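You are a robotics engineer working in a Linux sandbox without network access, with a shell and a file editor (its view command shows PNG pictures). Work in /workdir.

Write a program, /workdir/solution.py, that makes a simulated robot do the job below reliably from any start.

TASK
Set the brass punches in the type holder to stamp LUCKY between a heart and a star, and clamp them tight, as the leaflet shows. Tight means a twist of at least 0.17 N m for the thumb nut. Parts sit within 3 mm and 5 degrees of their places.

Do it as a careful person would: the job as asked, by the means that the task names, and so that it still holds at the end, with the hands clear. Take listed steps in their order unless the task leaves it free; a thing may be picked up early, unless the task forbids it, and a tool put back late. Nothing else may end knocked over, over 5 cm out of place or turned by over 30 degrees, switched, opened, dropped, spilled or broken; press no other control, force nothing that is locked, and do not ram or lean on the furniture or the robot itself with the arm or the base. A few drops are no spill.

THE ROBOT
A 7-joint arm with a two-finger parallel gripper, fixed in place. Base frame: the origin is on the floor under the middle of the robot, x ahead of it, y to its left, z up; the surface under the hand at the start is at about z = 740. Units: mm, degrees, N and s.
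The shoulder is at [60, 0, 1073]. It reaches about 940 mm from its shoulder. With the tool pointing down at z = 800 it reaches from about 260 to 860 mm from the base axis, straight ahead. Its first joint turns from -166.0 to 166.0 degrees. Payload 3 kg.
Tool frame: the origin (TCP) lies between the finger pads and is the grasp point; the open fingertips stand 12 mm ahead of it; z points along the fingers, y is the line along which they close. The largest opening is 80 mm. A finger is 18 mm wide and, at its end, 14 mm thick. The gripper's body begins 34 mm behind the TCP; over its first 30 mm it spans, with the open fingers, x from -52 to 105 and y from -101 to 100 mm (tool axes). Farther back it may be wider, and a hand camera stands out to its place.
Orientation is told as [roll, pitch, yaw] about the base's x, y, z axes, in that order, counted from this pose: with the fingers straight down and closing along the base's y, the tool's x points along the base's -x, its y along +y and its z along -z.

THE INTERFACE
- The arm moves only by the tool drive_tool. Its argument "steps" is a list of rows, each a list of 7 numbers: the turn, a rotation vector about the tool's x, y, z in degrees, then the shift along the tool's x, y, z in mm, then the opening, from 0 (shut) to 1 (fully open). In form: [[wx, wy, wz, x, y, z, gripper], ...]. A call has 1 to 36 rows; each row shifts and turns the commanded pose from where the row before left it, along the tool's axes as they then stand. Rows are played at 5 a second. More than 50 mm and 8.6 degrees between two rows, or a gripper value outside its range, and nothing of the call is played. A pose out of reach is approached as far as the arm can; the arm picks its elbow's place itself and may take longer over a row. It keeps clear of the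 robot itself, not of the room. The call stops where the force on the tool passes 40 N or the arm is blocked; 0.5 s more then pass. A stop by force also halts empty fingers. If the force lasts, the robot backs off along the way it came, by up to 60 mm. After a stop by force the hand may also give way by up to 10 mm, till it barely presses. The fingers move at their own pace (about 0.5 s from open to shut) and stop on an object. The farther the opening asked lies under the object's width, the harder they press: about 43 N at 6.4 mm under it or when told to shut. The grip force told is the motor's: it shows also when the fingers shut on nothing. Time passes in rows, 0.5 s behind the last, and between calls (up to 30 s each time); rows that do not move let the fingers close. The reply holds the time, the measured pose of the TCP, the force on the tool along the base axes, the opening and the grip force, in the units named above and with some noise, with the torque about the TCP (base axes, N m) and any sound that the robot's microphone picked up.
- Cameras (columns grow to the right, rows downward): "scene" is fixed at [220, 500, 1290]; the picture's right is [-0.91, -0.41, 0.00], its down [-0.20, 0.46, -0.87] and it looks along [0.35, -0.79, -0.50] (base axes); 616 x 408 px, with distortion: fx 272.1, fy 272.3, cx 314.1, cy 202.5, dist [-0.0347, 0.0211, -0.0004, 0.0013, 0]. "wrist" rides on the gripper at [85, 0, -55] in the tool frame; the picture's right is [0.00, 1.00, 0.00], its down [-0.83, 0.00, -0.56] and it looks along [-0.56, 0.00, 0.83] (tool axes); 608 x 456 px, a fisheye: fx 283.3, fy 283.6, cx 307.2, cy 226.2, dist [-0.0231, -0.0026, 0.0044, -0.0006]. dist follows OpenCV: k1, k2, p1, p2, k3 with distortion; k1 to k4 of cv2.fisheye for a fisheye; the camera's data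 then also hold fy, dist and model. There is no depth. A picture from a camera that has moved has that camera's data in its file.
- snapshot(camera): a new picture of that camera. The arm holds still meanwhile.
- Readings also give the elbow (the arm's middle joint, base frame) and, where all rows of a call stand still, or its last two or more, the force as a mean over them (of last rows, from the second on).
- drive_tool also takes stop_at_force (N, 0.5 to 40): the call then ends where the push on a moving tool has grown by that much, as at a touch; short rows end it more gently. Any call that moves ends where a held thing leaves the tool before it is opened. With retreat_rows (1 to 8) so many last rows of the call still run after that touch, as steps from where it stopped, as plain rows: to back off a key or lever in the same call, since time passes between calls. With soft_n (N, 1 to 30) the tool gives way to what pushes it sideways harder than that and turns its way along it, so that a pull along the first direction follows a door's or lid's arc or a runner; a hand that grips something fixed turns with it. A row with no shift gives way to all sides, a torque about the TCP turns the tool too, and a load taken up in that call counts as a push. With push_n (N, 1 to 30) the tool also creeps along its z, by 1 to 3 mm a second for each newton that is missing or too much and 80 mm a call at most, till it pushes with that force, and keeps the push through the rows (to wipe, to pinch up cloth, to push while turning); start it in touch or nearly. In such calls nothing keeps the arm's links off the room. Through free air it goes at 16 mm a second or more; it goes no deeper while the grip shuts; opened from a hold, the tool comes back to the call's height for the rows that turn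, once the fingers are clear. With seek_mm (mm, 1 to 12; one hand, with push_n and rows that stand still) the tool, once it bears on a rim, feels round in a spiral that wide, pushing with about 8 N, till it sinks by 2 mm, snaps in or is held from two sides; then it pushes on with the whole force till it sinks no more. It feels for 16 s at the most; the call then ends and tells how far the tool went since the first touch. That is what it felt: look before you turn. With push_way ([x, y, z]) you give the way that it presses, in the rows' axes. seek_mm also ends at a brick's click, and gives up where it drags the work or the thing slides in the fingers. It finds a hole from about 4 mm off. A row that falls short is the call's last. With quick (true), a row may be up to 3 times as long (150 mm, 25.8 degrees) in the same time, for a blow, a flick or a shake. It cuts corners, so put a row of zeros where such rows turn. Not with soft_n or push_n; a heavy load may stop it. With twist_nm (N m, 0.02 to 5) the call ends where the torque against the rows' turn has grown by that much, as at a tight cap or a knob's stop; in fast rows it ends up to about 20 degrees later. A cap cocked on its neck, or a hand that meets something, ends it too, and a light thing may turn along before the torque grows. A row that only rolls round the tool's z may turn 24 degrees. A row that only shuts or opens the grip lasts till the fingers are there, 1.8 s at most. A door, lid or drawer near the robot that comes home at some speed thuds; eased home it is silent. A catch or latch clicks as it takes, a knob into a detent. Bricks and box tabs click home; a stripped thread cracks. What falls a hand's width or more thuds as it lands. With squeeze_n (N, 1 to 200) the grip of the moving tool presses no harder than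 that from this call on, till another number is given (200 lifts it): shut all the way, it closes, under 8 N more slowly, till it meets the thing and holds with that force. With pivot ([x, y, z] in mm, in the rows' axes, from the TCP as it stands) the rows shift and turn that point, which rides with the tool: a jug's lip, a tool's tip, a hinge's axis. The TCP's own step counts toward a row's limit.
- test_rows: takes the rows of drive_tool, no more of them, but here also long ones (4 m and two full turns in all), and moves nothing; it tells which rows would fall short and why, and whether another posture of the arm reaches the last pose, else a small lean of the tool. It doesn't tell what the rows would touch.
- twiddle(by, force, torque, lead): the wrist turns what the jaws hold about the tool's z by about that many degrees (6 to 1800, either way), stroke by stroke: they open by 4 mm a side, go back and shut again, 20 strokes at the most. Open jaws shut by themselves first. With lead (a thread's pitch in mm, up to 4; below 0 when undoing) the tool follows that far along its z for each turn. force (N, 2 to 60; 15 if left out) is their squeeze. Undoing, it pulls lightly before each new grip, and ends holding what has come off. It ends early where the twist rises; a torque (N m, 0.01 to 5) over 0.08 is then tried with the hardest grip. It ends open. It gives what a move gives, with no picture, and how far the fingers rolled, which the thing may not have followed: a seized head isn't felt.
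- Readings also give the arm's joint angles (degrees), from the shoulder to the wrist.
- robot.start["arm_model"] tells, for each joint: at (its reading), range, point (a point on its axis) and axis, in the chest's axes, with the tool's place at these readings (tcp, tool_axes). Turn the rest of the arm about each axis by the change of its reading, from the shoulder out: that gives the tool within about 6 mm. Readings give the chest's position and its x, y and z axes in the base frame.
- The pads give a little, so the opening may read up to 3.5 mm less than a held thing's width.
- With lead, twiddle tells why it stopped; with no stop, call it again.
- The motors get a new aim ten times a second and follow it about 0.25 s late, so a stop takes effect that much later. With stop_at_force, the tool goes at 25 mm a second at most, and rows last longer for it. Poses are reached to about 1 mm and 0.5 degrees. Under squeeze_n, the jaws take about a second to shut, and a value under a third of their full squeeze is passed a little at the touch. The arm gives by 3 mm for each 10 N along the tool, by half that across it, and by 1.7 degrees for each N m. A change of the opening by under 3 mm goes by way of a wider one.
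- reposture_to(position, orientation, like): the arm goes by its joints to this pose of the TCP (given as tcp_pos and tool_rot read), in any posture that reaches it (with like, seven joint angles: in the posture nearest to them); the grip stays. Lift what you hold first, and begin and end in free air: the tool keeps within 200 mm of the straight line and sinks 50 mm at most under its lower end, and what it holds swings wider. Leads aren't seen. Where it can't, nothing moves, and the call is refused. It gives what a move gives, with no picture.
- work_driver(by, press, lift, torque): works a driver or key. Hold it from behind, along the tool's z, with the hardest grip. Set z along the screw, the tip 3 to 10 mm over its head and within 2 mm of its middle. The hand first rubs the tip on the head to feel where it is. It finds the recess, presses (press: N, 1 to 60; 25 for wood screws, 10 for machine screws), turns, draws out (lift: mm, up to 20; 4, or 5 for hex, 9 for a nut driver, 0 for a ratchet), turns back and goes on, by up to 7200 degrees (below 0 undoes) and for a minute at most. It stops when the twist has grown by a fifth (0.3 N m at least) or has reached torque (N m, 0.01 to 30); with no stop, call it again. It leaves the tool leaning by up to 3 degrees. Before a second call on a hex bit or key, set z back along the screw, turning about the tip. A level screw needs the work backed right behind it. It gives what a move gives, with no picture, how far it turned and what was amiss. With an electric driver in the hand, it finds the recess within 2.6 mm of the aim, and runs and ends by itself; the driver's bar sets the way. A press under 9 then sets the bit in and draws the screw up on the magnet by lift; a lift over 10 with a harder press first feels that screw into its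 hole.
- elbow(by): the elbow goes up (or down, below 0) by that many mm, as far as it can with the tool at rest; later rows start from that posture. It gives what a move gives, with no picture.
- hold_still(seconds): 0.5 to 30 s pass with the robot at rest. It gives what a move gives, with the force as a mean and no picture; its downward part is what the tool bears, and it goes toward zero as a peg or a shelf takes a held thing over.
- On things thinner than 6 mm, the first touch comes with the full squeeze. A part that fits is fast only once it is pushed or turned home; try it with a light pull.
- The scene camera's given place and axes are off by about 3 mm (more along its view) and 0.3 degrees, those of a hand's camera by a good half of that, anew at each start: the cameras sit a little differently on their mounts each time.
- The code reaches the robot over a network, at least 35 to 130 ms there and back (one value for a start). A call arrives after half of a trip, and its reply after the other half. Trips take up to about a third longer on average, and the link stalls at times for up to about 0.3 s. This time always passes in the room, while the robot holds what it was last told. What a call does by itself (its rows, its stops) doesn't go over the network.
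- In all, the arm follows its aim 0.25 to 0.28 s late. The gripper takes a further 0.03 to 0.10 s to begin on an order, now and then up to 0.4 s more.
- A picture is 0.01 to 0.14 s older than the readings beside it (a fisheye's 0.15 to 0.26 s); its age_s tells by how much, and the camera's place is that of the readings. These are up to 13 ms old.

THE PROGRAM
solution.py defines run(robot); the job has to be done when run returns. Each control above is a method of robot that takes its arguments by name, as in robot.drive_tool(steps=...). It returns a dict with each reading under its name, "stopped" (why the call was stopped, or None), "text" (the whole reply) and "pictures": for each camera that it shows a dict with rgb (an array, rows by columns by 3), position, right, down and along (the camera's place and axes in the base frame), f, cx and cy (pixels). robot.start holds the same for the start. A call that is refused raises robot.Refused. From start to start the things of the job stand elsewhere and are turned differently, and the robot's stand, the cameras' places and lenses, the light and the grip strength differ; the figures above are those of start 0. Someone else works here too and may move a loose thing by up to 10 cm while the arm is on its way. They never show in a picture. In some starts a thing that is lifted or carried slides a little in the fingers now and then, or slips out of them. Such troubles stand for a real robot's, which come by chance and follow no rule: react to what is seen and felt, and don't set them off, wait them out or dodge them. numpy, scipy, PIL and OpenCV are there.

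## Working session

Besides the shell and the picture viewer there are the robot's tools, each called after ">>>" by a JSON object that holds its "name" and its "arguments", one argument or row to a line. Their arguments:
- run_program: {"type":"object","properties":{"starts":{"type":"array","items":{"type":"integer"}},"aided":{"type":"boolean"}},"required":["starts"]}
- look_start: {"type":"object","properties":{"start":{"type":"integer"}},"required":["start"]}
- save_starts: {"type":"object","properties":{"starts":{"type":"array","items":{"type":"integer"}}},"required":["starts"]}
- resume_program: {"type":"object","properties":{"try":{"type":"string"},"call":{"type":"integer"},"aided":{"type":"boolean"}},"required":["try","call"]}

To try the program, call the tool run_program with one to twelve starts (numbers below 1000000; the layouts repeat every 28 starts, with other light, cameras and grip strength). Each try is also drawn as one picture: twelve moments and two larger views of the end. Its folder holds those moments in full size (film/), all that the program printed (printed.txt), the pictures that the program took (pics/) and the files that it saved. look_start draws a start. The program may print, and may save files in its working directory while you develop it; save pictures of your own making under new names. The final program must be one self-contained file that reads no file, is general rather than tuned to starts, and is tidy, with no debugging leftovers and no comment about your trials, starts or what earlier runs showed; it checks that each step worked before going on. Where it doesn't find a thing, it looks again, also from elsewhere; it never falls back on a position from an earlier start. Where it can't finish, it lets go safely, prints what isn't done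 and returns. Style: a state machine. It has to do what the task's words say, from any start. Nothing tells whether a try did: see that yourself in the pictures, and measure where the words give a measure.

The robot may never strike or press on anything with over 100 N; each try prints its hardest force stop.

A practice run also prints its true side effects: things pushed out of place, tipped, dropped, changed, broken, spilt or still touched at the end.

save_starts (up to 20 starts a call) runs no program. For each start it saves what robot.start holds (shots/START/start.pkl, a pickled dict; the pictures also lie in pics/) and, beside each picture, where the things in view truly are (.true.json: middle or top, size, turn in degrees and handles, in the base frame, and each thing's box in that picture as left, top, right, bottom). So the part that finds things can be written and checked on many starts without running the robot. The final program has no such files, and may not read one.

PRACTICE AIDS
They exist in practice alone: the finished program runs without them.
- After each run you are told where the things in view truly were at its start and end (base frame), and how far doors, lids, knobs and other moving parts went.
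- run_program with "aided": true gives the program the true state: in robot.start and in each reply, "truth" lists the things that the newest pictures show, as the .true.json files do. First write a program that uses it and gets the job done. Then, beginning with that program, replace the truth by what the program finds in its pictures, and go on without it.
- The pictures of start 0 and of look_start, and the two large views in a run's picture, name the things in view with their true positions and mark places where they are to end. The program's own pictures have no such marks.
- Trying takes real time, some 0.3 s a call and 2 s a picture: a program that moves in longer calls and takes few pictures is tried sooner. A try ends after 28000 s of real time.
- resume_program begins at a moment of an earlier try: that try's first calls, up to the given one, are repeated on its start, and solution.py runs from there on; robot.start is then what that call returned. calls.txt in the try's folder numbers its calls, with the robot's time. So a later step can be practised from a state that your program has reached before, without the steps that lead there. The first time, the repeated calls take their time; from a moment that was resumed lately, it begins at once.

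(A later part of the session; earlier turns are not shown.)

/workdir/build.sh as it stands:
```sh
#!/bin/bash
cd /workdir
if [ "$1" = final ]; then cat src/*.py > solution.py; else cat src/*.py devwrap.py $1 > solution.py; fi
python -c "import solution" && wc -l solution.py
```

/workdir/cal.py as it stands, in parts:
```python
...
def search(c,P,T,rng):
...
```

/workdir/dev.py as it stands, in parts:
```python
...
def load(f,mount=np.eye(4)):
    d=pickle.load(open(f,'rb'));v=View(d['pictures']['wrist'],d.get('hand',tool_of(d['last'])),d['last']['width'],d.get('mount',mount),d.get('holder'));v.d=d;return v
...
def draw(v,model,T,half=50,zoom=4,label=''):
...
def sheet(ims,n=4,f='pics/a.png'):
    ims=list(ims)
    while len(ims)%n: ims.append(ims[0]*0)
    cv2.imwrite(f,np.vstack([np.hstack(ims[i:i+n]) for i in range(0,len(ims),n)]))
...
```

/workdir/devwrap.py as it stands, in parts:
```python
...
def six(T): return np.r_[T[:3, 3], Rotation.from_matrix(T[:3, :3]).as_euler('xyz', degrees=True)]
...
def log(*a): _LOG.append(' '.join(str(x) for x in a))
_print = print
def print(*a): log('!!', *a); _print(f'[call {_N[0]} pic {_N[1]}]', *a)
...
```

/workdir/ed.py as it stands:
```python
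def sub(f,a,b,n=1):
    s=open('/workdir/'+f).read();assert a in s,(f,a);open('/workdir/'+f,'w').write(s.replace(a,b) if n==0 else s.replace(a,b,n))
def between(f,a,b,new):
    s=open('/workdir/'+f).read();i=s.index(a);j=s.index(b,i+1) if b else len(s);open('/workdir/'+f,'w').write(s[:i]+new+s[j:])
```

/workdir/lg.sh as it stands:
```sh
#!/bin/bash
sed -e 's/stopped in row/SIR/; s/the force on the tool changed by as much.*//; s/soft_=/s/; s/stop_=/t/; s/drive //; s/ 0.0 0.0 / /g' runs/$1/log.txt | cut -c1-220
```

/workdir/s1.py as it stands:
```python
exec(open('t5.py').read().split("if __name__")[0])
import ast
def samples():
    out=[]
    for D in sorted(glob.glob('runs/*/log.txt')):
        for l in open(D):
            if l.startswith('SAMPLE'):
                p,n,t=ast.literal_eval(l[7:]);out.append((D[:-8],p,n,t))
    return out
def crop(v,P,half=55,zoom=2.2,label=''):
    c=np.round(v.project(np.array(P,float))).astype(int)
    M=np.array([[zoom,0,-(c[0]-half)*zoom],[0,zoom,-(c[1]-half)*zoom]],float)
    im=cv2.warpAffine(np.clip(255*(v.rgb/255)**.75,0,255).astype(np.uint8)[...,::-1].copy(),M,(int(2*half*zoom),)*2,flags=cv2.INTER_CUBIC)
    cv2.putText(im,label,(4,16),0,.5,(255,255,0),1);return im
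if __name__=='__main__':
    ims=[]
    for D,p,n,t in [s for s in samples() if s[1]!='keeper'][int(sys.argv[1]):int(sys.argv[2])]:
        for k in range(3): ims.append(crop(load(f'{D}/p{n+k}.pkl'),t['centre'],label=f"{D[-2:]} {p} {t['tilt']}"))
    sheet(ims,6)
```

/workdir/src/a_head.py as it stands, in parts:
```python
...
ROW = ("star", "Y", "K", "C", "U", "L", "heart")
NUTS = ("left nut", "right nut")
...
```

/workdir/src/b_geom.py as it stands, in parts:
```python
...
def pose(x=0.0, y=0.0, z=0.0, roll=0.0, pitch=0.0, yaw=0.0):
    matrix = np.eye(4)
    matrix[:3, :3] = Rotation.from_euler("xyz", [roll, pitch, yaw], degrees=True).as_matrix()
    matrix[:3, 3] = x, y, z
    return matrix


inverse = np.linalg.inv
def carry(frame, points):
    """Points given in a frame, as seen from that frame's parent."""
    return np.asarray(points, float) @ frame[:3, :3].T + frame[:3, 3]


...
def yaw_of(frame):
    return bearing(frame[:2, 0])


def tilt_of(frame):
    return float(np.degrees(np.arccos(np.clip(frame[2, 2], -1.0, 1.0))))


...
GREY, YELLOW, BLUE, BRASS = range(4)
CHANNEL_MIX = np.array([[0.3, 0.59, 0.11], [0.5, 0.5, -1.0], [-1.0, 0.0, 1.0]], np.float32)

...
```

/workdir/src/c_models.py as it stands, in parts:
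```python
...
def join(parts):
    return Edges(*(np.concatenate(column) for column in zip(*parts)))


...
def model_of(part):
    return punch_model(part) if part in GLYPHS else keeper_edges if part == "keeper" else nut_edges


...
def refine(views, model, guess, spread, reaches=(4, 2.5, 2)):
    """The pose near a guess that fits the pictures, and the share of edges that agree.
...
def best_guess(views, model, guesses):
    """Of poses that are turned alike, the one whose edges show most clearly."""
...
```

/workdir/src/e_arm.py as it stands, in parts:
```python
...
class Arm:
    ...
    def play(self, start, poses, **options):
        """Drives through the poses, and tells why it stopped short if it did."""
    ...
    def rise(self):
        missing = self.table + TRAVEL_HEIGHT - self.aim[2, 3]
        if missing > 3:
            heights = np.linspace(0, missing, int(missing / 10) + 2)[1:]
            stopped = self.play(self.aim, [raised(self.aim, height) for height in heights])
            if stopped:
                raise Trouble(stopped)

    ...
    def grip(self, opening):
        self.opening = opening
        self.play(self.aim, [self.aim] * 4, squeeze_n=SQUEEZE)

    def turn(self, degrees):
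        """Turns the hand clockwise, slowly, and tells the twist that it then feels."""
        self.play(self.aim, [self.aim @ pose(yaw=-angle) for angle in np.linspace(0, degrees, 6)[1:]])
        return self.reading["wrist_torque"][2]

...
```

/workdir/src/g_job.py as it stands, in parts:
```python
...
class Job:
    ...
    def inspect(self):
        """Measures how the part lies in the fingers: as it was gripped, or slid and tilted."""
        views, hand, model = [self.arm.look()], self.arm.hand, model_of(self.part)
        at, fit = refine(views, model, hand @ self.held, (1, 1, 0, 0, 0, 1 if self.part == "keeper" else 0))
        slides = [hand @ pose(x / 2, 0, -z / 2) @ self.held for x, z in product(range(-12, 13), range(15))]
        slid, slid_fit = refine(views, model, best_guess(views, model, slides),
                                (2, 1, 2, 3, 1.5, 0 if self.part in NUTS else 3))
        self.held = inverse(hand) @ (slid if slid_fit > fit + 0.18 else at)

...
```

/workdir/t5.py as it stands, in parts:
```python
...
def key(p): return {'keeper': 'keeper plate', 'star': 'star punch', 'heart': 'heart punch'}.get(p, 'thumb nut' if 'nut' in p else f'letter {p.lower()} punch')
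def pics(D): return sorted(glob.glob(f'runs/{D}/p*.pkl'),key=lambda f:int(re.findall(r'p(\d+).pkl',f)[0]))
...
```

>>> {"name": "run_program", "arguments": {
  "starts": [0,2,14,19],
  "aided": true
}}

```text
start 0: the program ran to its end; ended at 2525 s after 1273 calls; force stops 0; side effects: none; picture: runs/017_start0/film.png
truly, at the start (base frame, mm): star punch middle [751.0, 158.0, 756.0], turned -75.0 degrees; letter y punch middle [760.0, 66.0, 756.0], turned 92.0 degrees; letter k punch middle [707.0, 220.0, 756.0], turned -91.0 degrees; letter c punch middle [759.0, 15.0, 756.0], turned 179.0 degrees; letter u punch middle [704.0, 67.0, 756.0], turned -1.0 degrees; letter l punch middle [763.0, 219.0, 756.0], turned 89.0 degrees; heart punch middle [705.0, 118.0, 756.0], turned -87.0 degrees; keeper plate middle [726.0, -162.0, 754.0], turned -84.0 degrees; thumb nut middle [514.0, 222.0, 747.0], turned -24.0 degrees; thumb nut middle [525.0, -220.0, 747.0], turned 124.0 degrees; type holder middle [570.0, 40.0, 756.0], turned -90.0 degrees; keeper rest middle [726.0, -162.0, 746.0], turned -84.0 degrees
truly, at the end (base frame, mm): star punch middle [570.0, 88.0, 760.0], turned -90.0 degrees; letter y punch middle [570.0, 72.0, 760.0], turned -90.0 degrees; letter k punch middle [570.0, 56.0, 760.0], turned -90.0 degrees; letter c punch middle [570.0, 40.0, 760.0], turned -91.0 degrees; letter u punch middle [570.0, 24.0, 760.0], turned -90.0 degrees; letter l punch middle [570.0, 8.0, 760.0], turned -91.0 degrees; heart punch middle [570.0, -8.0, 760.0], turned -91.0 degrees; keeper plate middle [570.0, 40.0, 762.0], turned -90.0 degrees; thumb nut middle [570.0, 120.0, 772.0], turned -84.0 degrees; thumb nut middle [570.0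, -40.0, 772.0], turned -97.0 degrees; type holder middle [570.0, 40.0, 756.0], turned -90.0 degrees; letter j punch middle [703.0, 16.0, 756.0], turned -96.0 degrees; type tray middle [733.0, 118.0, 745.0], turned -91.0 degrees; letter v punch middle [706.0, 169.0, 756.0], turned 89.0 degrees; letter t punch middle [769.0, 118.0, 756.0], turned 10.0 degrees; keeper rest middle [726.0, -162.0, 746.0], turned -84.0 degrees
[call 72 pic 20] Y, set_punch: the fingers are empty
[call 98 pic 27] Y, set_punch: the fingers are empty
[call 124 pic 34] Y, set_punch: the fingers are empty
[call 147 pic 40] Y, pick: the fingers are empty
[call 204 pic 55] Y, set_punch: the fingers are empty
[call 225 pic 61] Y, pick: the fingers are empty
[call 247 pic 67] Y, pick: the fingers are empty
[call 333 pic 88] K, set_punch: the fingers are empty
[call 357 pic 94] K, park: the fingers are empty
[call 381 pic 100] K, park: the fingers are empty
[call 404 pic 106] K, pick: the fingers are empty
[call 431 pic 113] K, park: the fingers are empty
[call 535 pic 135] C, set_punch: it doesn't go in
[call 541 pic 136] C, park: the fingers are empty
[call 567 pic 143] C, set_punch: the fingers are empty
[call 632 pic 156] U, set_punch: the fingers are empty
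[call 658 pic 163] U, set_punch: the fingers are empty
[call 713 pic 177] U, park: the fingers are empty
[call 770 pic 192] U, set_punch: the fingers are empty
[call 793 pic 198] U, pick: the fingers are empty
[call 850 pic 211] L, set_punch: the fingers are empty
[call 870 pic 217] L, pick: the hand met something
[call 898 pic 224] L, park: the fingers are empty
[call 921 pic 230] L, pick: the fingers are empty
[call 950 pic 238] L, park: the fingers are empty
[call 976 pic 245] L, set_punch: the fingers are empty
[call 1002 pic 252] L, set_punch: the fingers are empty
[call 1029 pic 259] L, park: the fingers are empty
[call 1168 pic 293] left nut, pick: the fingers are empty
[call 1273 pic 312] The row is set and both nuts are tight.
clock 2524.7

start 2: the program ran to its end; ended at 1061 s after 549 calls; force stops 0; side effects: none; picture: runs/017_start2/film.png
truly, at the start (base frame, mm): star punch middle [419.0, 701.0, 756.0], turned 59.0 degrees; letter y punch middle [483.0, 631.0, 756.0], turned 145.0 degrees; letter k punch middle [328.0, 682.0, 756.0], turned -38.0 degrees; letter c punch middle [523.0, 600.0, 756.0], turned -128.0 degrees; letter u punch middle [465.0, 587.0, 756.0], turned -175.0 degrees; letter l punch middle [360.0, 750.0, 756.0], turned -36.0 degrees; heart punch middle [408.0, 619.0, 756.0], turned -34.0 degrees; keeper plate middle [674.0, 486.0, 754.0], turned -39.0 degrees; thumb nut middle [543.0, 308.0, 747.0], turned 35.0 degrees; thumb nut middle [547.0, 434.0, 747.0], turned 38.0 degrees; type holder middle [410.0, 467.0, 756.0], turned -45.0 degrees
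truly, at the end (base frame, mm): star punch middle [376.0, 501.0, 760.0], turned -45.0 degrees; letter y punch middle [388.0, 490.0, 760.0], turned -45.0 degrees; letter k punch middle [399.0, 478.0, 760.0], turned -45.0 degrees; letter c punch middle [410.0, 467.0, 760.0], turned -45.0 degrees; letter u punch middle [421.0, 455.0, 760.0], turned -45.0 degrees; letter l punch middle [433.0, 444.0, 760.0], turned -45.0 degrees; heart punch middle [445.0, 432.0, 760.0], turned -45.0 degrees; keeper plate middle [411.0, 466.0, 762.0], turned -45.0 degrees; thumb nut middle [467.0, 410.0, 772.0], turned 107.0 degrees; thumb nut middle [354.0, 523.0, 772.0], turned 18.0 degrees; type holder middle [411.0, 467.0, 756.0], turned -45.0 degrees; letter j punch middle [488.0, 556.0, 756.0], turned -43.0 degrees; type tray middle [425.0, 641.0, 745.0], turned -38.0 degrees; letter t punch middle [443.0, 663.0, 756.0], turned 52.0 degrees; letter v punch middle [368.0, 651.0, 756.0], turned 142.0 degrees; keeper rest middle [674.0, 486.0, 746.0], turned -39.0 degrees
[call 42 pic 13] star, set_punch: the fingers are empty
[call 166 pic 42] U, approach: it doesn't lie as it seemed to
[call 246 pic 61] heart, set_punch: the fingers are empty
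[call 357 pic 90] left nut, set_nut: the fingers are empty
[call 380 pic 96] left nut, pick: the fingers are empty
[call 471 pic 117] right nut, approach: it doesn't lie as it seemed to
[call 549 pic 132] The row is set and both nuts are tight.
clock 1061.3

start 14: the program ran to its end; ended at 1155 s after 564 calls; force stops 0; side effects: none; picture: runs/017_start14/film.png
truly, at the start (base frame, mm): star punch middle [439.0, 703.0, 756.0], turned -49.0 degrees; letter y punch middle [513.0, 633.0, 756.0], turned 140.0 degrees; letter k punch middle [363.0, 697.0, 756.0], turned -43.0 degrees; letter c punch middle [550.0, 598.0, 756.0], turned -133.0 degrees; letter u punch middle [475.0, 592.0, 756.0], turned 47.0 degrees; letter l punch middle [402.0, 738.0, 756.0], turned 137.0 degrees; heart punch middle [438.0, 627.0, 756.0], turned -39.0 degrees; keeper plate middle [706.0, 440.0, 754.0], turned -54.0 degrees; thumb nut middle [574.0, 301.0, 747.0], turned 18.0 degrees; thumb nut middle [542.0, 343.0, 747.0], turned -172.0 degrees; type holder middle [410.0, 467.0, 756.0], turned -45.0 degrees; letter v punch middle [400.0, 662.0, 756.0], turned 137.0 degrees
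truly, at the end (base frame, mm): star punch middle [376.0, 501.0, 760.0], turned -45.0 degrees; letter y punch middle [387.0, 490.0, 760.0], turned -45.0 degrees; letter k punch middle [399.0, 478.0, 760.0], turned -45.0 degrees; letter c punch middle [410.0, 467.0, 760.0], turned -45.0 degrees; letter u punch middle [421.0, 456.0, 760.0], turned -45.0 degrees; letter l punch middle [432.0, 444.0, 760.0], turned -45.0 degrees; heart punch middle [444.0, 432.0, 760.0], turned -45.0 degrees; keeper plate middle [411.0, 466.0, 762.0], turned -45.0 degrees; thumb nut middle [466.0, 410.0, 772.0], turned -66.0 degrees; thumb nut middle [354.0, 523.0, 772.0], turned -21.0 degrees; type holder middle [410.0, 467.0, 756.0], turned -45.0 degrees; letter j punch middle [512.0, 557.0, 756.0], turned -48.0 degrees; type tray middle [457.0, 647.0, 745.0], turned -43.0 degrees; letter t punch middle [476.0, 668.0, 756.0], turned 47.0 degrees; letter v punch middle [400.0, 662.0, 756.0], turned 137.0 degrees; leaflet middle [657.0, 713.0, 873.0], turned -45.0 degrees
[call 72 pic 20] Y, set_punch: the fingers are empty
[call 146 pic 39] K, approach: it doesn't lie as it seemed to
[call 200 pic 51] C, pick: the fingers are empty
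[call 416 pic 97] right nut, set_nut: the fingers are empty
[call 471 pic 111] right nut, park: the fingers are empty
[call 564 pic 131] The row is set and both nuts are tight.
clock 1154.8

start 19: the program ran to its end; ended at 973 s after 479 calls; force stops 0; side effects: none; picture: runs/017_start19/film.png
truly, at the start (base frame, mm): star punch middle [761.0, 333.0, 756.0], turned -99.0 degrees; letter y punch middle [757.0, 231.0, 756.0], turned 90.0 degrees; letter k punch middle [708.0, 386.0, 756.0], turned -93.0 degrees; letter c punch middle [755.0, 180.0, 756.0], turned 177.0 degrees; letter u punch middle [701.0, 233.0, 756.0], turned -3.0 degrees; letter l punch middle [764.0, 384.0, 756.0], turned 87.0 degrees; heart punch middle [703.0, 284.0, 756.0], turned -89.0 degrees; keeper plate middle [765.0, -56.0, 754.0], turned -87.0 degrees; thumb nut middle [475.0, -56.0, 747.0], turned -47.0 degrees; thumb nut middle [533.0, -139.0, 747.0], turned 74.0 degrees; letter v punch middle [706.0, 335.0, 756.0], turned 87.0 degrees; type holder middle [570.0, 140.0, 756.0], turned -90.0 degrees; type tray middle [731.0, 283.0, 745.0], turned -93.0 degrees
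truly, at the end (base frame, mm): star punch middle [570.0, 189.0, 760.0], turned -90.0 degrees; letter y punch middle [570.0, 172.0, 760.0], turned -90.0 degrees; letter k punch middle [570.0, 156.0, 760.0], turned -90.0 degrees; letter c punch middle [570.0, 140.0, 760.0], turned -90.0 degrees; letter u punch middle [570.0, 124.0, 760.0], turned -90.0 degrees; letter l punch middle [570.0, 108.0, 760.0], turned -90.0 degrees; heart punch middle [570.0, 92.0, 760.0], turned -90.0 degrees; keeper plate middle [570.0, 140.0, 762.0], turned -90.0 degrees; thumb nut middle [570.0, 60.0, 772.0], turned -72.0 degrees; thumb nut middle [570.0, 220.0, 772.0], turned -104.0 degrees; type holder middle [570.0, 140.0, 756.0], turned -90.0 degrees; letter j punch middle [699.0, 182.0, 756.0], turned -98.0 degrees; type tray middle [731.0, 283.0, 745.0], turned -93.0 degrees; letter t punch middle [759.0, 282.0, 756.0], turned -3.0 degrees; keeper rest middle [765.0, -56.0, 746.0], turned -87.0 degrees; letter v punch middle [706.0, 335.0, 756.0], turned 87.0 degrees
[call 42 pic 13] star, set_punch: the fingers are empty
[call 256 pic 62] keeper, pick: the fingers are empty
[call 282 pic 69] keeper, set_keeper: the fingers are empty
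[call 382 pic 89] right nut, pick: the fingers are empty
[call 479 pic 104] The row is set and both nuts are tight.
clock 973.1
```

```bash
cd /workdir; cat > cx.sh <<'EOF'
#!/bin/bash
./lg.sh $1 | grep -B${3:-10} -A${4:-3} "#$2 " | grep -v ' 1  -> ' | sed -e 's/ T \[[^]]*\]//; s/  */ /g; s/squee=45.0//' | cut -c1-150
EOF
chmod +x cx.sh; ./cx.sh 017_start0 522 50 0;  echo; ./cx.sh 017_start0 870 18 2; echo; ./cx.sh 017_start2 471 12 8; echo; ./cx.sh 017_start2 166 7 1; echo; ./cx.sh 017_start14 146 7 1
```

```text
 inspect (0.1s): hand in part [1.9 0.2 24.8 0.0 -0.2 -179.7] fits 0.98 0.98
== set_punch K
 #487 898.2 4 -> [-12.5 -0.3 76.2 -0.1 -0.3 -179.8] F [-0.3 -0. -1.2] w 18.0 43.3 
 #489 pic p129 true [1.1 -0.8 -13.1 -0.2 -0.3 179.9] tilt 0
 inspect (0.1s): hand in part [1.9 -0.1 24.8 0.0 -0.2 -179.7] fits 0.89 0.88
 #490 901.3 7 s10.0 t8.0 -> [-11.3 0.8 49.5 -0.2 -0.3 -179.8] F [-0.2 -0.9 -0.3] w 18.0 42.8 
 #491 902.1 1 s10.0 t8.0 -> [-12.1 -0.6 50.5 0.3 -0.1 -179.8] F [-0.8 1.1 -0.2] w 18.0 43.3 
 #492 904.8 11 s2 t5 -> [-12.3 0.1 32.7 0.3 -0.1 -179.8] F [ 0.2 -0.2 -1.1] w 18.0 42.8 SIR 11: 
 #493 905.8 2 s2 t8.0 -> [-12.3 0.0 33.5 0.3 -0.1 -179.8] F [-0.7 0.5 -1.3] w 18.0 42.9 
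 #494 907.6 9 s10.0 t4 -> [-15.7 0.0 33.8 0.3 -0.1 -179.8] F [ 0.4 -0.4 0.3] w 18.0 43.2 SIR 7: 
 #495 908.9 3 push_=5 -> [-15.6 0.3 32.5 0.2 -0.1 -179.8] F [ 0.7 -1.1 2.9] w 18.0 43.0 
 #496 910.9 4  -> [-15.6 0.3 32.6 0.3 -0.1 -179.8] F [ 0. -0.1 0. ] w 30.3 0.0 
 #497 912.3 4 -> [-15.7 0.0 70.9 0.3 -0.1 -179.8] F [-1.2 0.7 -0.1] w 30.3 0.0 
== verify K
 #499 pic p130 true [-16.7 0.4 20.3 0.1] tilt 0
 sits (0.0s): True [-17.1 0.2 8.0 -0.0] fit 0.98
== locate C
 #500 915.5 7 -> [3.5 192.4 97.8 0.3 0.2 175.1] F [ 0.8 -0.3 -0.3] w 79.5 0.0 
 #502 pic p131 true [24.9 189.5 16.3 -90.9] tilt 0
 study (4.0s): J heart U T V L C | [23.9 189.4 3.9 -91.0]
== approach C
 plan_grasp (0.0s): [23.9 187.4 28.9 89.0] w 19.0 cost 0.0 open 31.0
 #503 923.4 12 -> [23.5 187.5 71.2 0.1 0.0 88.9] F [-0.1 -0. 0.1] w 30.5 0.0 
 #505 pic p132 true [24.9 189.5 16.3 -90.9] tilt 0
 measure (0.1s): [24.1 189.3 4.0 -90.7] fits 0.97 0.98
 #506 926.6 8 s10.0 t8.0 -> [24.3 187.2 43.6 0.1 0.1 89.1] F [-0.1 -0.3 0.1] w 30.5 0.1 
 #508 pic p133 true [24.9 189.5 16.3 -90.9] tilt 0
 measure (0.1s): [24.3 189.6 4.0 -90.9] fits 0.96 0.97
== pick C
 #509 929.1 4 s10.0 t8.0 -> [24.4 187.8 28.1 89.1] F [ 0.1 0.6 -0.4] w 30.5 0.1 
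 #510 930.7 4  -> [24.4 187.8 29.4 0.1 0.0 89.1] F [-0.2 -0.1 2.6] w 17.8 43.2 
 #511 932.3 5 -> [24.4 187.6 72.7 -0.1 0.3 89.0] F [ 0.5 -0.3 -1.5] w 17.8 43.0 
 #513 pic p134 true [1.9 -0.5 -13.2 -0.1 0.3 180.0] tilt 1
 inspect (0.1s): hand in part [1.1 0.4 25.0 3.4 -4.0 -176.7] fits 0.66 0.85
== set_punch C
 #514 936.9 14 -> [2.2 0.6 75.7 3.6 -3.7 -176.8] F [-0.4 -0.1 -1.4] w 17.8 43.2 
 #516 pic p135 true [0.9 -0.8 -13.3 3.6 -3.7 179.7] tilt 4
 inspect (0.1s): hand in part [1.0 0.5 25.0 3.4 -4.0 -176.7] fits 0.68 0.84
 #517 939.9 7 s10.0 t8.0 -> [2.7 0.7 50.8 3.1 -3.9 -176.8] F [ 0.1 0.4 -0.2] w 17.8 42.7 
 #518 940.7 1 s10.0 t8.0 -> [3.8 -0.1 50.3 3.9 -4.2 -176.8] F [-0.3 -1.1 -1.2] w 17.8 42.9 
 #519 942.5 11 s2 t5 -> [3.3 1.4 42.7 3.8 -4.2 -177.1] F [ 0.9 -0.3 -0.7] w 17.8 42.4 SIR 6: 
 #520 943.5 2 s10.0 t8.0 -> [3.1 1.2 49.9 3.2 -3.9 -176.5] F [-1.4 0.4 -0.6] w 17.8 42.7 
 #521 944.9 11 s2 t5 -> [2.8 1.1 45.1 3.2 -3.9 -176.5] F [-1.3 -0.5 -0.6] w 17.8 42.7 SIR 4: 
 #522 945.9 2 s10.0 t8.0 -> [3.5 -0.2 49.4 3.2 -3.9 -176.5] F [ 0.5 -0.6 0. ] w 17.8 43.0 

 #858 1533.6 17 -> [-79.6 145.0 82.6 -0.1 0.1 141.2] F [-0.5 -0.2 -0.5] w 79.4 0.0 
 #860 pic p214 true [-91.0 155.2 16.3 147.1] tilt 180
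 #861 1538.6 17 -> [-91.7 175.9 82.9 -0.1 0.3 -98.8] F [-0.3 0.5 -1.1] w 79.4 0.1 
 #863 pic p215 true [-91.0 155.2 16.3 147.1] tilt 180
 examine (8.2s): [-91.2 155.4 28.2 -179.4 0.1 146.9] tilt 179 fit 0.88 True
== approach L
 plan_grasp (0.3s): [-87.6 153.0 23.8 0.7 -32.0 146.5] w 26.0 cost 12.6 open 31.0
 #864 1552.6 20 -> [-69.4 138.9 69.3 0.9 -32.0 146.4] F [ 0.8 0.3 -0.4] w 31.6 0.1 
 #866 pic p216 true [-91.0 155.2 16.3 147.1] tilt 180
 measure (0.1s): [-91.2 155.4 28.2 -179.4 0.1 146.9] fits 0.83 0.69
 #867 1556.2 10 s10.0 t8.0 -> [-80.9 149.1 36.4 0.8 -31.9 146.5] F [-0. 0.8 0.5] w 31.6 0.1 
 #869 pic p217 true [-91.0 155.2 16.3 147.1] tilt 180
 measure (0.1s): [-91.2 155.4 28.1 -179.4 0.1 147.1] fits 0.77 0.57
== pick L
 #870 1558.5 4 s10.0 t8.0 -> [-84.6 152.7 31.2 0.1 -32.2 146.7] F [-0.7 0.9 0.2] w 31.6 0.0 SIR 4: 
!! L, pick: the hand met something
== recover L

 #463 812.1 5 -> [-60.8 5.1 100.1 0.0 -0.2 13.3] F [-0.4 0.5 0.7] w 80.1 0.1 
 #465 pic p115 true [64.8 -10.4 31.6 -166.0] tilt 3 true [-78.7 0.2 31.6 63.0] tilt 0
 study (0.3s): V T J | -
 #466 815.1 6 -> [99.1 -1.2 100.1 0.2 0.2 -0.5] F [-0.3 0.6 0.1] w 80.1 0.0 
 #468 pic p116 true [64.8 -10.4 31.6 -166.0] tilt 3 true [-78.7 0.2 31.6 63.0] tilt 0
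 study (0.3s): V T J right nut | [74.8 -14.9 0.0 0.0]
== approach right nut
 plan_grasp (0.4s): [74.8 -14.9 19.5 0.0] w 23.0 cost 0.0 open 28.0
 #469 817.6 2 -> [74.4 -14.5 72.7 0.2 0.1 -0.0] F [ 0.1 1.6 -0.5] w 27.9 0.1 
 #471 pic p117 true [64.8 -10.4 31.6 -166.0] tilt 3 true [-78.7 0.2 31.6 63.0] tilt 0
!! right nut, approach: it doesn't lie as it seemed to
== recover right nut
 #472 820.1 4  -> [74.2 -14.6 72.8 0.2 0.1 -0.0] F [ 0.1 -0.1 0.2] w 40.4 0.1 
== locate right nut
 #473 821.0 2 -> [94.8 -15.3 99.1 0.2 0.2 -0.0] F [-1.3 -0.1 -0.4] w 79.9 0.0 
 #475 pic p118 true [64.8 -10.4 31.6 -166.0] tilt 3 true [-78.7 0.2 31.6 63.0] tilt 0
 study (0.3s): V T J | -

 #163 pic p41 true [-45.5 124.0 15.6 -130.0] tilt 0
 study (4.5s): V L heart T J U | [-46.7 123.4 2.4 -130.1]
== approach U
 plan_grasp (0.1s): [-49.6 119.9 27.4 -130.1] w 19.0 cost 0.8 open 31.0
 #164 241.3 7 -> [-50.3 120.5 70.9 0.1 0.3 -130.0] F [-0. -0.3 0.8] w 31.1 0.0 
 #166 pic p42 true [-30.6 172.8 15.6 -133.0] tilt 0
!! U, approach: it doesn't lie as it seemed to

 #143 pic p38 true [-196.8 129.7 16.6 2.0] tilt 0
 study (4.8s): heart V T L U J C K | [-195.5 129.7 3.6 1.4]
== approach K
 plan_grasp (0.0s): [-193.5 129.7 28.6 1.4] w 19.0 cost 0.0 open 31.0
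 #144 251.2 2 -> [-194.5 131.9 69.7 -0.0 -0.2 1.2] F [ 0.3 -0.4 0.8] w 30.5 0.1 
 #146 pic p39 true [-177.0 153.7 16.6 2.0] tilt 0
!! K, approach: it doesn't lie as it seemed to
```

```bash
cd /workdir && cat > s7.py <<'EOF'
exec(open('s1.py').read().split("if __name__=='__main__':\n    ims")[0])
ims=[]
for f in ['017_start0/p134','015_start1/p33','011_start1/p37','015_start3/p82','015_start4/p57','011_start4/p27']:
    v=load(f'runs/{f}.pkl');p=v.d['part'];T,fit=refine([v],model_of(p),v.hand@v.d['held'],(1,1,0,0,0,0));ims.append(draw(v,model_of(p),T,50,4,f'{p} {fit:.2f}'))
sheet(ims,3)
v=load('runs/017_start0/p214.pkl');cv2.imwrite('pics/b.png',np.hstack([v.rgb,load('runs/017_start0/p217.pkl').rgb])[...,::-1])
d=load('runs/017_start0/p217.pkl').d
print({k:six(inverse(d['holder'])@T)[:3] for k,T in d['seen'].items()})
EOF
python s7.py
```

```text
{'J': array([ 23.41, 133.63,   5.24]), 'heart': array([-77.51, 134.51,   3.44]), 'T': array([-77.65, 190.77,   4.13]), 'V': array([-129.81,  136.32,    3.43]), 'L': array([-91.2 , 155.38,  28.17])}[ WARN:0@0.771] global loadsave.cpp:1063 imwrite_ Unsupported depth image for selected encoder is fallbacked to CV_8U.
```

View /workdir/pics/a.png

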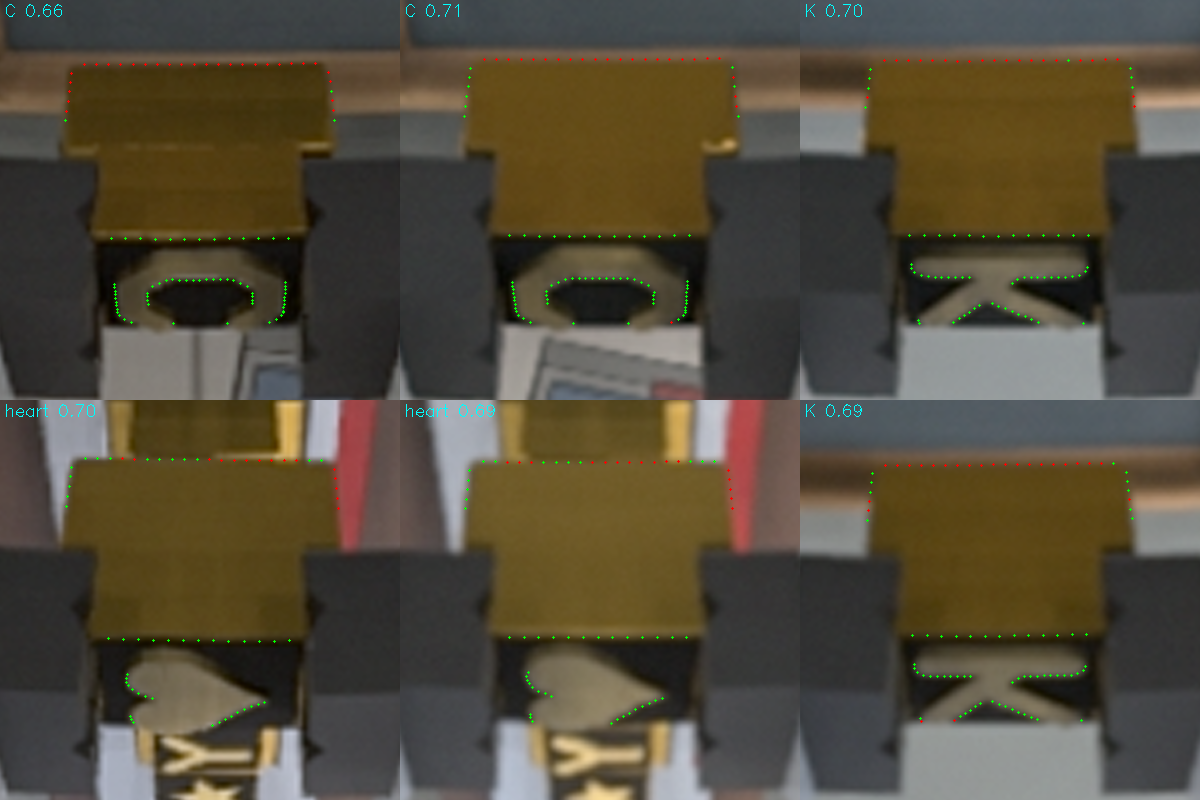

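View /workdir/pics/b.png

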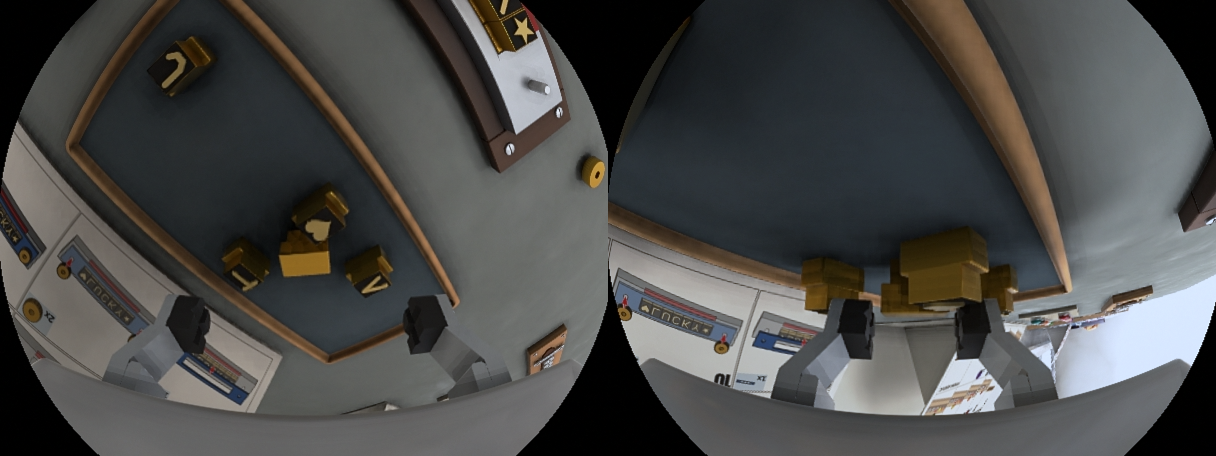

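```bash
cd /workdir && cat > s8.py <<'EOF'
exec(open('s1.py').read().split("if __name__=='__main__':\n    ims")[0])
F=[];G=[]
for D in '015_start1 015_start2 015_start3 015_start4 013_start6 013_start11 013_start12 013_start9 011_start1 011_start4 011_start7 011_start8 017_start0 017_start14 017_start19'.split():
    for f in pics(D):
        d=pickle.load(open(f,'rb'))
        if d['truth'] and d['part']!='keeper':
            if d['held'] is not None: F.append(f)
            elif d['part'] in d['seen'] and d['hand'][2,3]<790 and tilt_of(d['seen'][d['part']])<1: G.append(f)
for mix in ([.5,.5,-1],[.2,.8,-1.3],[0,1,-1.6],[-.4,1.4,-1.2]):
    CHANNEL_MIX[1]=mix;R=[]
    for f in F:
        v=load(f);d=v.d;p=d['part'];m=model_of(p)
        ts=[(inverse(v.hand)@pose(*t['centre'],yaw=t['yaw']),t['tilt']) for t in d['truth'] if t['name']==key(p)]
        if not ts: continue
        t,tilt=min(ts,key=lambda t:np.linalg.norm(t[0][:3,3]))
        if tilt>2: continue
        c=[0,0,11.7 if p in ROW else 7]
        a,qa=refine([v],m,v.hand@d['held'],(1,1,0,0,0,0))
        sl=[v.hand @ pose(x / 2, 0, -z / 2) @ d['held'] for x, z in product(range(-12, 13), range(15))]
        b,qb=refine([v],m,best_guess([v],m,sl),(2,1,2,3,1.5,0 if p in NUTS else 3))
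        ea,eb=[carry(inverse(v.hand)@k,c)-t[:3,3] for k in (a,b)]
        R.append((qa,qb,*ea,*eb))
    R=np.array(R);u=R[:,4]<1.5
    print(mix,'unslid tight',np.percentile(R[u,0],[0,2,10,50]),'gain',np.sort(R[u,1]-R[u,0])[-6:],'slid gain',np.sort(R[~u,1]-R[~u,0]))
    print('   err tight',R[u,2:5].mean(0),R[u,2:5].std(0),'free',R[:,5:].mean(0),R[:,5:].std(0),abs(R[:,5:]).max(0))
    Q=[]
    for f in G[::2]:
        v=load(f);p=v.d['part'];T=v.d['seen'][p];Q.append([refine([v],model_of(p),T@pose(*s),(2,2,0,0,0,5),(7,4,2))[1] for s in ((0,0),(22,14))])
    print('   measure',np.percentile(Q,[0,5,50,95,100],axis=0).T.ravel())
EOF
python s8.py
```

```text
[0.5, 0.5, -1] unslid tight [0.65 0.7  0.79 0.93] gain [0.13 0.14 0.15 0.19 0.19 0.27] slid gain [0.05 0.22 0.3  0.31 0.49 0.55 0.58 0.62 0.63]
   err tight [ 0.19 -0.05  0.17] [0.7  0.57 0.5 ] free [ 0.35 -0.05  0.04] [0.92 0.58 0.63] [4.84 1.57 3.05]
   measure [0.   0.68 0.96 0.98 0.98 0.   0.   0.09 0.2  0.31]
[0.2, 0.8, -1.3] unslid tight [0.7  0.77 0.83 0.92] gain [0.08 0.09 0.13 0.14 0.15 0.17] slid gain [0.06 0.18 0.24 0.32 0.52 0.57 0.59 0.61 0.64]
   err tight [ 0.21 -0.05  0.17] [0.69 0.57 0.5 ] free [ 0.4  -0.05 -0.01] [0.77 0.57 0.6 ] [2.44 1.39 1.93]
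   measure [0.   0.68 0.92 0.96 0.98 0.   0.   0.09 0.19 0.29]
[0, 1, -1.6] unslid tight [0.66 0.74 0.81 0.87] gain [0.12 0.12 0.12 0.13 0.13 0.16] slid gain [0.06 0.16 0.25 0.33 0.47 0.54 0.57 0.58 0.66]
   err tight [ 0.23 -0.06  0.17] [0.68 0.57 0.5 ] free [ 0.5  -0.06 -0.12] [0.91 0.57 0.76] [4.28 1.39 3.26]
   measure [0.   0.67 0.85 0.91 0.93 0.   0.   0.09 0.21 0.27]
[-0.4, 1.4, -1.2] unslid tight [0.7  0.74 0.81 0.91] gain [0.07 0.08 0.09 0.14 0.17 0.24] slid gain [0.05 0.17 0.17 0.31 0.53 0.53 0.59 0.59 0.64]
   err tight [ 0.22 -0.06  0.17] [0.69 0.57 0.5 ] free [ 0.45 -0.06 -0.03] [0.71 0.57 0.56] [2.39 1.37 1.66]
   measure [0.   0.66 0.9  0.95 0.96 0.   0.   0.08 0.19 0.28]
```

```bash
cd /workdir && cat > tw.py <<'EOF'
import re,sys,glob
for f in sorted(sum([glob.glob(f'runs/{a}*/log.txt') for a in sys.argv[1:]],[])):
    L=open(f).read().split('\n');on=False
    for l in L:
        if l.startswith('=='):
            if on: print(f[5:-8],g,' '.join(T))
            on=l.startswith('== tighten');T=[]
        elif on and ' drive 5 ' in l:
            m=re.search(r'T \[.*?, .*?, (.*?)\] w (\S+) (\S+)',l)
            if float(m[3])>5: T.append(m[1][1:]);g=m[3]
EOF
python tw.py 015 017; grep -oh "('[a-z ]*', '[^']*')" runs/01[57]*/log.txt | sed 's/[0-9.]\+/N/g' | cut -c1-150 | sort | uniq -c | sort -rn | head
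```

```text
015_start1 29.1 .16 .26 .17 .22 .16 .18 .06 .07 .17 .34
015_start1 30.0 .11 .2 .29 .18 .26 .28
015_start2 29.3 .12 .26 .17 .13 .12 .08 .13 .24 .26 .17 .13 .11
015_start2 30.5 .15 .16 .21 .24 .25 .12 .17 .05 .15 .23 .25 .22
015_start3 40.1 .23 .17 .23 .3 .29
015_start3 39.7 .19 .14 .22 .3
017_start0 43.3 .18 .28 .28 .33
017_start0 42.9 .11 .33 .33 .39
017_start14 40.1 .2 .33 .35
017_start14 39.8 .14 .22 .1 .24 .31
017_start19 23.8 .11 .28 .11 .12 .09 .01 .16 .2 .13 .15 .07 .06
017_start19 23.7 .17 .05 .18 .19 .13 .05 .02 .1 .19 .15 .15 .07 .19 .22 .12 .12 .06 .06 .18 .24 .12 .16 .04 0.02
017_start2 29.7 .26 .19 .19 .23 .18 .13 .06 .15 .27
017_start2 29.9 .11 .12 .21 .28 .18 .19 .14 .0 .14 .26 .23 .17
```

```bash
cd /workdir && python - <<'EOF'
import re,glob,numpy as np
G={}
for f in glob.glob('runs/*/log.txt'):
    g=[float(m[2]) for m in re.finditer(r' w (\S+) (\S+)',open(f).read()) if float(m[1])>10 and float(m[2])>5]
    if g: G[int(re.search(r'start(\d+)',f)[1])]=float(np.median(g))
print(sorted(G.items()))
from ed import *
sub('src/b_geom.py','[0.5, 0.5, -1.0]','[0.2, 0.8, -1.25]')
sub('src/g_job.py','''        slid, slid_fit = refine(views, model, best_guess(views, model, slides),
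                                (2, 1, 2, 3, 1.5, 0 if self.part in NUTS else 3))
        self.held = inverse(hand) @ (slid if slid_fit > fit + 0.18 else at)''','''        play = 3 if tilt_of(self.held) > 4 or self.part == "keeper" else 0  # flat pads keep a part square
        slid, slid_fit = refine(views, model, best_guess(views, model, slides), (2, 1, 2, play, 1.5, play))
        self.held = inverse(hand) @ (slid if slid_fit > fit + 0.16 else at)''')
EOF
./lg.sh 017_start19 | grep -B3 -A2 '== tighten' | cut -c1-100; grep -A1 twidd runs/017_start19/log.txt | grep rose | cut -c150-500
cat > h4.py <<'EOF'
def HOOK(j):
    a=j.arm;r=j.robot
    a.opening=36
    idle=np.mean([a.turn(0) for _ in range(8)]);_print('idle',idle)
    for sq in (45,200):
        a.opening=0;a.play(a.aim,[a.aim]*6,squeeze_n=sq);_print(sq,a.reading['grip_force'],a.width)
    T=[]
    for i in range(22):
        a.turn(2);T.append((round(yaw_of(a.hand),1),float(np.mean([r.hold_still(seconds=.5)['wrist_torque'][2] for _ in range(5)]).round(3)),a.width))
    _print(T)
    o=r.hold_still(seconds=5);o.pop('truth',0);_print(o['text'][:600])
    _print([r.hold_still(seconds=3)['wrist_torque'][2] for _ in range(8)])
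    a.grip(36);a.rise()
    j.run=lambda:None
EOF
./build.sh h4.py; grep -n twiddle runs/017_start19/calls.txt | cut -c1-60
```

```text
  #344 615.7 9 s10.0 t8.0 -> [-80.7 0.2 47.2 -0.2 0.1 113.2] F [-0.7 -0.2 -0.3] T [-0.01, -0.01, -0.
  #345 649.7 twidd 0 by=600 force=20 torqu=0.14 lead=1.0 -> [-79.4 0.1 45.6 0.1 0.0 128.1] F [ 0.   
  #346 650.4 1 s10.0 t8.0 -> [-80.5 0.5 46.8 0.1 0.0 128.1] F [-0.5 -1.1  0.4] T [0.01, -0.03, 0.01]
== tighten left nut
  #347 652.0 5  -> [-80.5 0.5 46.7 0.1 0.0 128.1] F [ 0.   0.  -0.2] T [0.02, -0.02, -0.01] w 35.6 0
  #348 653.6 5  -> [-80.5 0.5 46.7 0.1 0.0 128.1] F [-0.   0.1  0. ] T [-0.02, -0.04, -0.01] w 35.6 
--
  #419 852.8 9 s10.0 t8.0 -> [80.3 0.5 45.5 0.2 -0.2 96.8] F [-0.8 -0.6 -0.6] T [-0.03, -0.02, 0.01]
  #420 888.1 twidd 0 by=600 force=20 torqu=0.14 lead=1.0 -> [80.5 -0.3 44.8 0.3 -0.4 107.1] F [ 0.  
  #421 888.9 1 s10.0 t8.0 -> [80.4 -0.1 45.9 -0.1 -0.1 107.6] F [-0.1  0.1  0.9] T [0.02, 0.01, 0.01
== tighten right nut
  #422 890.4 5  -> [80.0 -0.1 45.9 -0.1 -0.1 107.6] F [ 0.  -0.2  0.1] T [0.04, -0.03, 0.01] w 35.7 
  #423 892.0 5  -> [80.0 -0.1 45.9 -0.1 -0.1 107.6] F [0.1 0.1 0.3] T [0.02, -0.02, 0.04] w 35.7 0.1
ist at the wrist rose to the torque asked for ('fingers rolled', 399.0) ('strokes', 5)
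wist at the wrist rose to the torque asked for ('fingers rolled', 390.0) ('strokes', 5)
1632 solution.py
339:339 531.2 s twiddle
341:341 572.5 s twiddle
343:343 613.3 s twiddle
345:345 649.7 s twiddle
414:414 768.0 s twiddle
416:416 808.9 s twiddle
418:418 850.4 s twiddle
420:420 888.1 s twiddleTraceback (most recent call last):
  File "<stdin>", line 4, in <module>
ValueError: could not convert string to float: 'cost'
```

```bash
cd /workdir && cat > gs.py <<'EOF'
import re,glob,numpy as np
G={}
for f in glob.glob('runs/*/log.txt'):
    g=[float(m[2]) for m in re.finditer(r'\] w ([\d.]+) ([\d.]+)',open(f).read()) if float(m[1])>10 and float(m[2])>5]
    if g: G[int(re.search(r'start(\d+)',f)[1])]=round(float(np.median(g)),1)
print(sorted(G.items(),key=lambda x:x[1]))
EOF
python gs.py; python - <<'EOF'
from ed import *
sub('src/b_geom.py','[0.5, 0.5, -1.0]','[0.2, 0.8, -1.25]')
sub('src/g_job.py','''        slid, slid_fit = refine(views, model, best_guess(views, model, slides),
                                (2, 1, 2, 3, 1.5, 0 if self.part in NUTS else 3))
        self.held = inverse(hand) @ (slid if slid_fit > fit + 0.18 else at)''','''        play = 3 if tilt_of(self.held) > 4 or self.part == "keeper" else 0  # flat pads keep a part square
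        slid, slid_fit = refine(views, model, best_guess(views, model, slides), (2, 1, 2, play, 1.5, play))
        self.held = inverse(hand) @ (slid if slid_fit > fit + 0.16 else at)''')
EOF
./build.sh h4.py
```

```text
[(8, 23.0), (19, 24.0), (15, 24.0), (11, 25.0), (5, 25.1), (2, 30.0), (1, 30.1), (17, 32.0), (6, 37.0), (4, 39.0), (3, 40.0), (14, 40.0), (12, 41.0), (10, 42.0), (9, 42.1), (0, 43.0), (13, 43.0), (7, 44.0)]
1632 solution.py
```

>>> {"name": "resume_program", "arguments": {
  "try": "017_start19",
  "call": 423,
  "aided": true
}}

```text
start 19: the program ran to its end; ended at 1098 s after 153 calls; force stops 0; side effects: none; picture: runs/018_start19/film.png
truly, at the start (base frame, mm): star punch middle [761.0, 333.0, 756.0], turned -99.0 degrees; letter y punch middle [757.0, 231.0, 756.0], turned 90.0 degrees; letter k punch middle [708.0, 386.0, 756.0], turned -93.0 degrees; letter c punch middle [755.0, 180.0, 756.0], turned 177.0 degrees; letter u punch middle [701.0, 233.0, 756.0], turned -3.0 degrees; letter l punch middle [764.0, 384.0, 756.0], turned 87.0 degrees; heart punch middle [703.0, 284.0, 756.0], turned -89.0 degrees; keeper plate middle [765.0, -56.0, 754.0], turned -87.0 degrees; thumb nut middle [475.0, -56.0, 747.0], turned -47.0 degrees; thumb nut middle [533.0, -139.0, 747.0], turned 74.0 degrees; letter v punch middle [706.0, 335.0, 756.0], turned 87.0 degrees; type holder middle [570.0, 140.0, 756.0], turned -90.0 degrees; type tray middle [731.0, 283.0, 745.0], turned -93.0 degrees
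truly, at the end (base frame, mm): star punch middle [570.0, 189.0, 760.0], turned -90.0 degrees; letter y punch middle [570.0, 173.0, 760.0], turned -90.0 degrees; letter k punch middle [570.0, 157.0, 760.0], turned -90.0 degrees; letter c punch middle [570.0, 141.0, 760.0], turned -90.0 degrees; letter u punch middle [570.0, 125.0, 760.0], turned -90.0 degrees; letter l punch middle [570.0, 108.0, 760.0], turned -90.0 degrees; heart punch middle [570.0, 92.0, 760.0], turned -90.0 degrees; keeper plate middle [570.0, 140.0, 762.0], turned -90.0 degrees; thumb nut middle [570.0, 60.0, 772.0], turned -69.0 degrees; thumb nut middle [570.0, 220.0, 772.0], turned -103.0 degrees; type holder middle [570.0, 140.0, 756.0], turned -90.0 degrees; letter j punch middle [699.0, 182.0, 756.0], turned -98.0 degrees; keeper rest middle [765.0, -56.0, 746.0], turned -87.0 degrees; type tray middle [731.0, 283.0, 745.0], turned -93.0 degrees; letter t punch middle [759.0, 282.0, 756.0], turned -3.0 degrees; letter v punch middle [706.0, 335.0, 756.0], turned 87.0 degrees
idle 0.007500000000000001
45 24.0 22.5
200 23.9 22.5
[(15.5, 0.032, 22.5), (13.5, 0.004, 22.5), (11.8, 0.042, 22.5), (10.0, 0.07, 22.5), (7.8, 0.064, 22.5), (5.6, 0.084, 22.6), (4.0, 0.086, 22.6), (1.8, 0.044, 22.6), (-0.6, 0.086, 22.7), (-2.2, 0.074, 23.1), (-4.3, 0.072, 23.2), (-6.2, 0.074, 23.2), (-8.3, 0.034, 22.8), (-10.6, 0.056, 22.8), (-12.7, 0.032, 22.8), (-14.3, 0.034, 22.9), (-16.6, -0.012, 22.8), (-18.4, -0.048, 22.7), (-20.3, -0.022, 22.7), (-22.4, 0.024, 22.6), (-24.3, 0.07, 22.6), (-26.3, 0.068, 22.6)]
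clock: 1066.1
tcp_pos: [569.9, 60.4, 787.9]
tool_rot: [0.1, 0.2, -26.3]
force: [-0.2, -1.9, -3.7]
mean force: [0.2, -2.65, -3.39]
wrist_torque: [-0.02, -0.03, 0.06]
width: 22.6
grip_force: 24.5
joint angles: [13.0, 25.5, -5.4, 133.3, 6.9, 21.5, 28.0]
elbow: [266.3, 39.5, 1323.8]
chest position: [0.1, 0.1, 1073.0]
chest axes: [[1.0, 0.0, -0.0001], [0.0, 1.0, 0.0], [0.0001, 0.0, 1.0]]
[0.02, 0.07, 0.06, 0.0, 0.06, 0.09, 0.06, 0.0]
clock 1098.1
```

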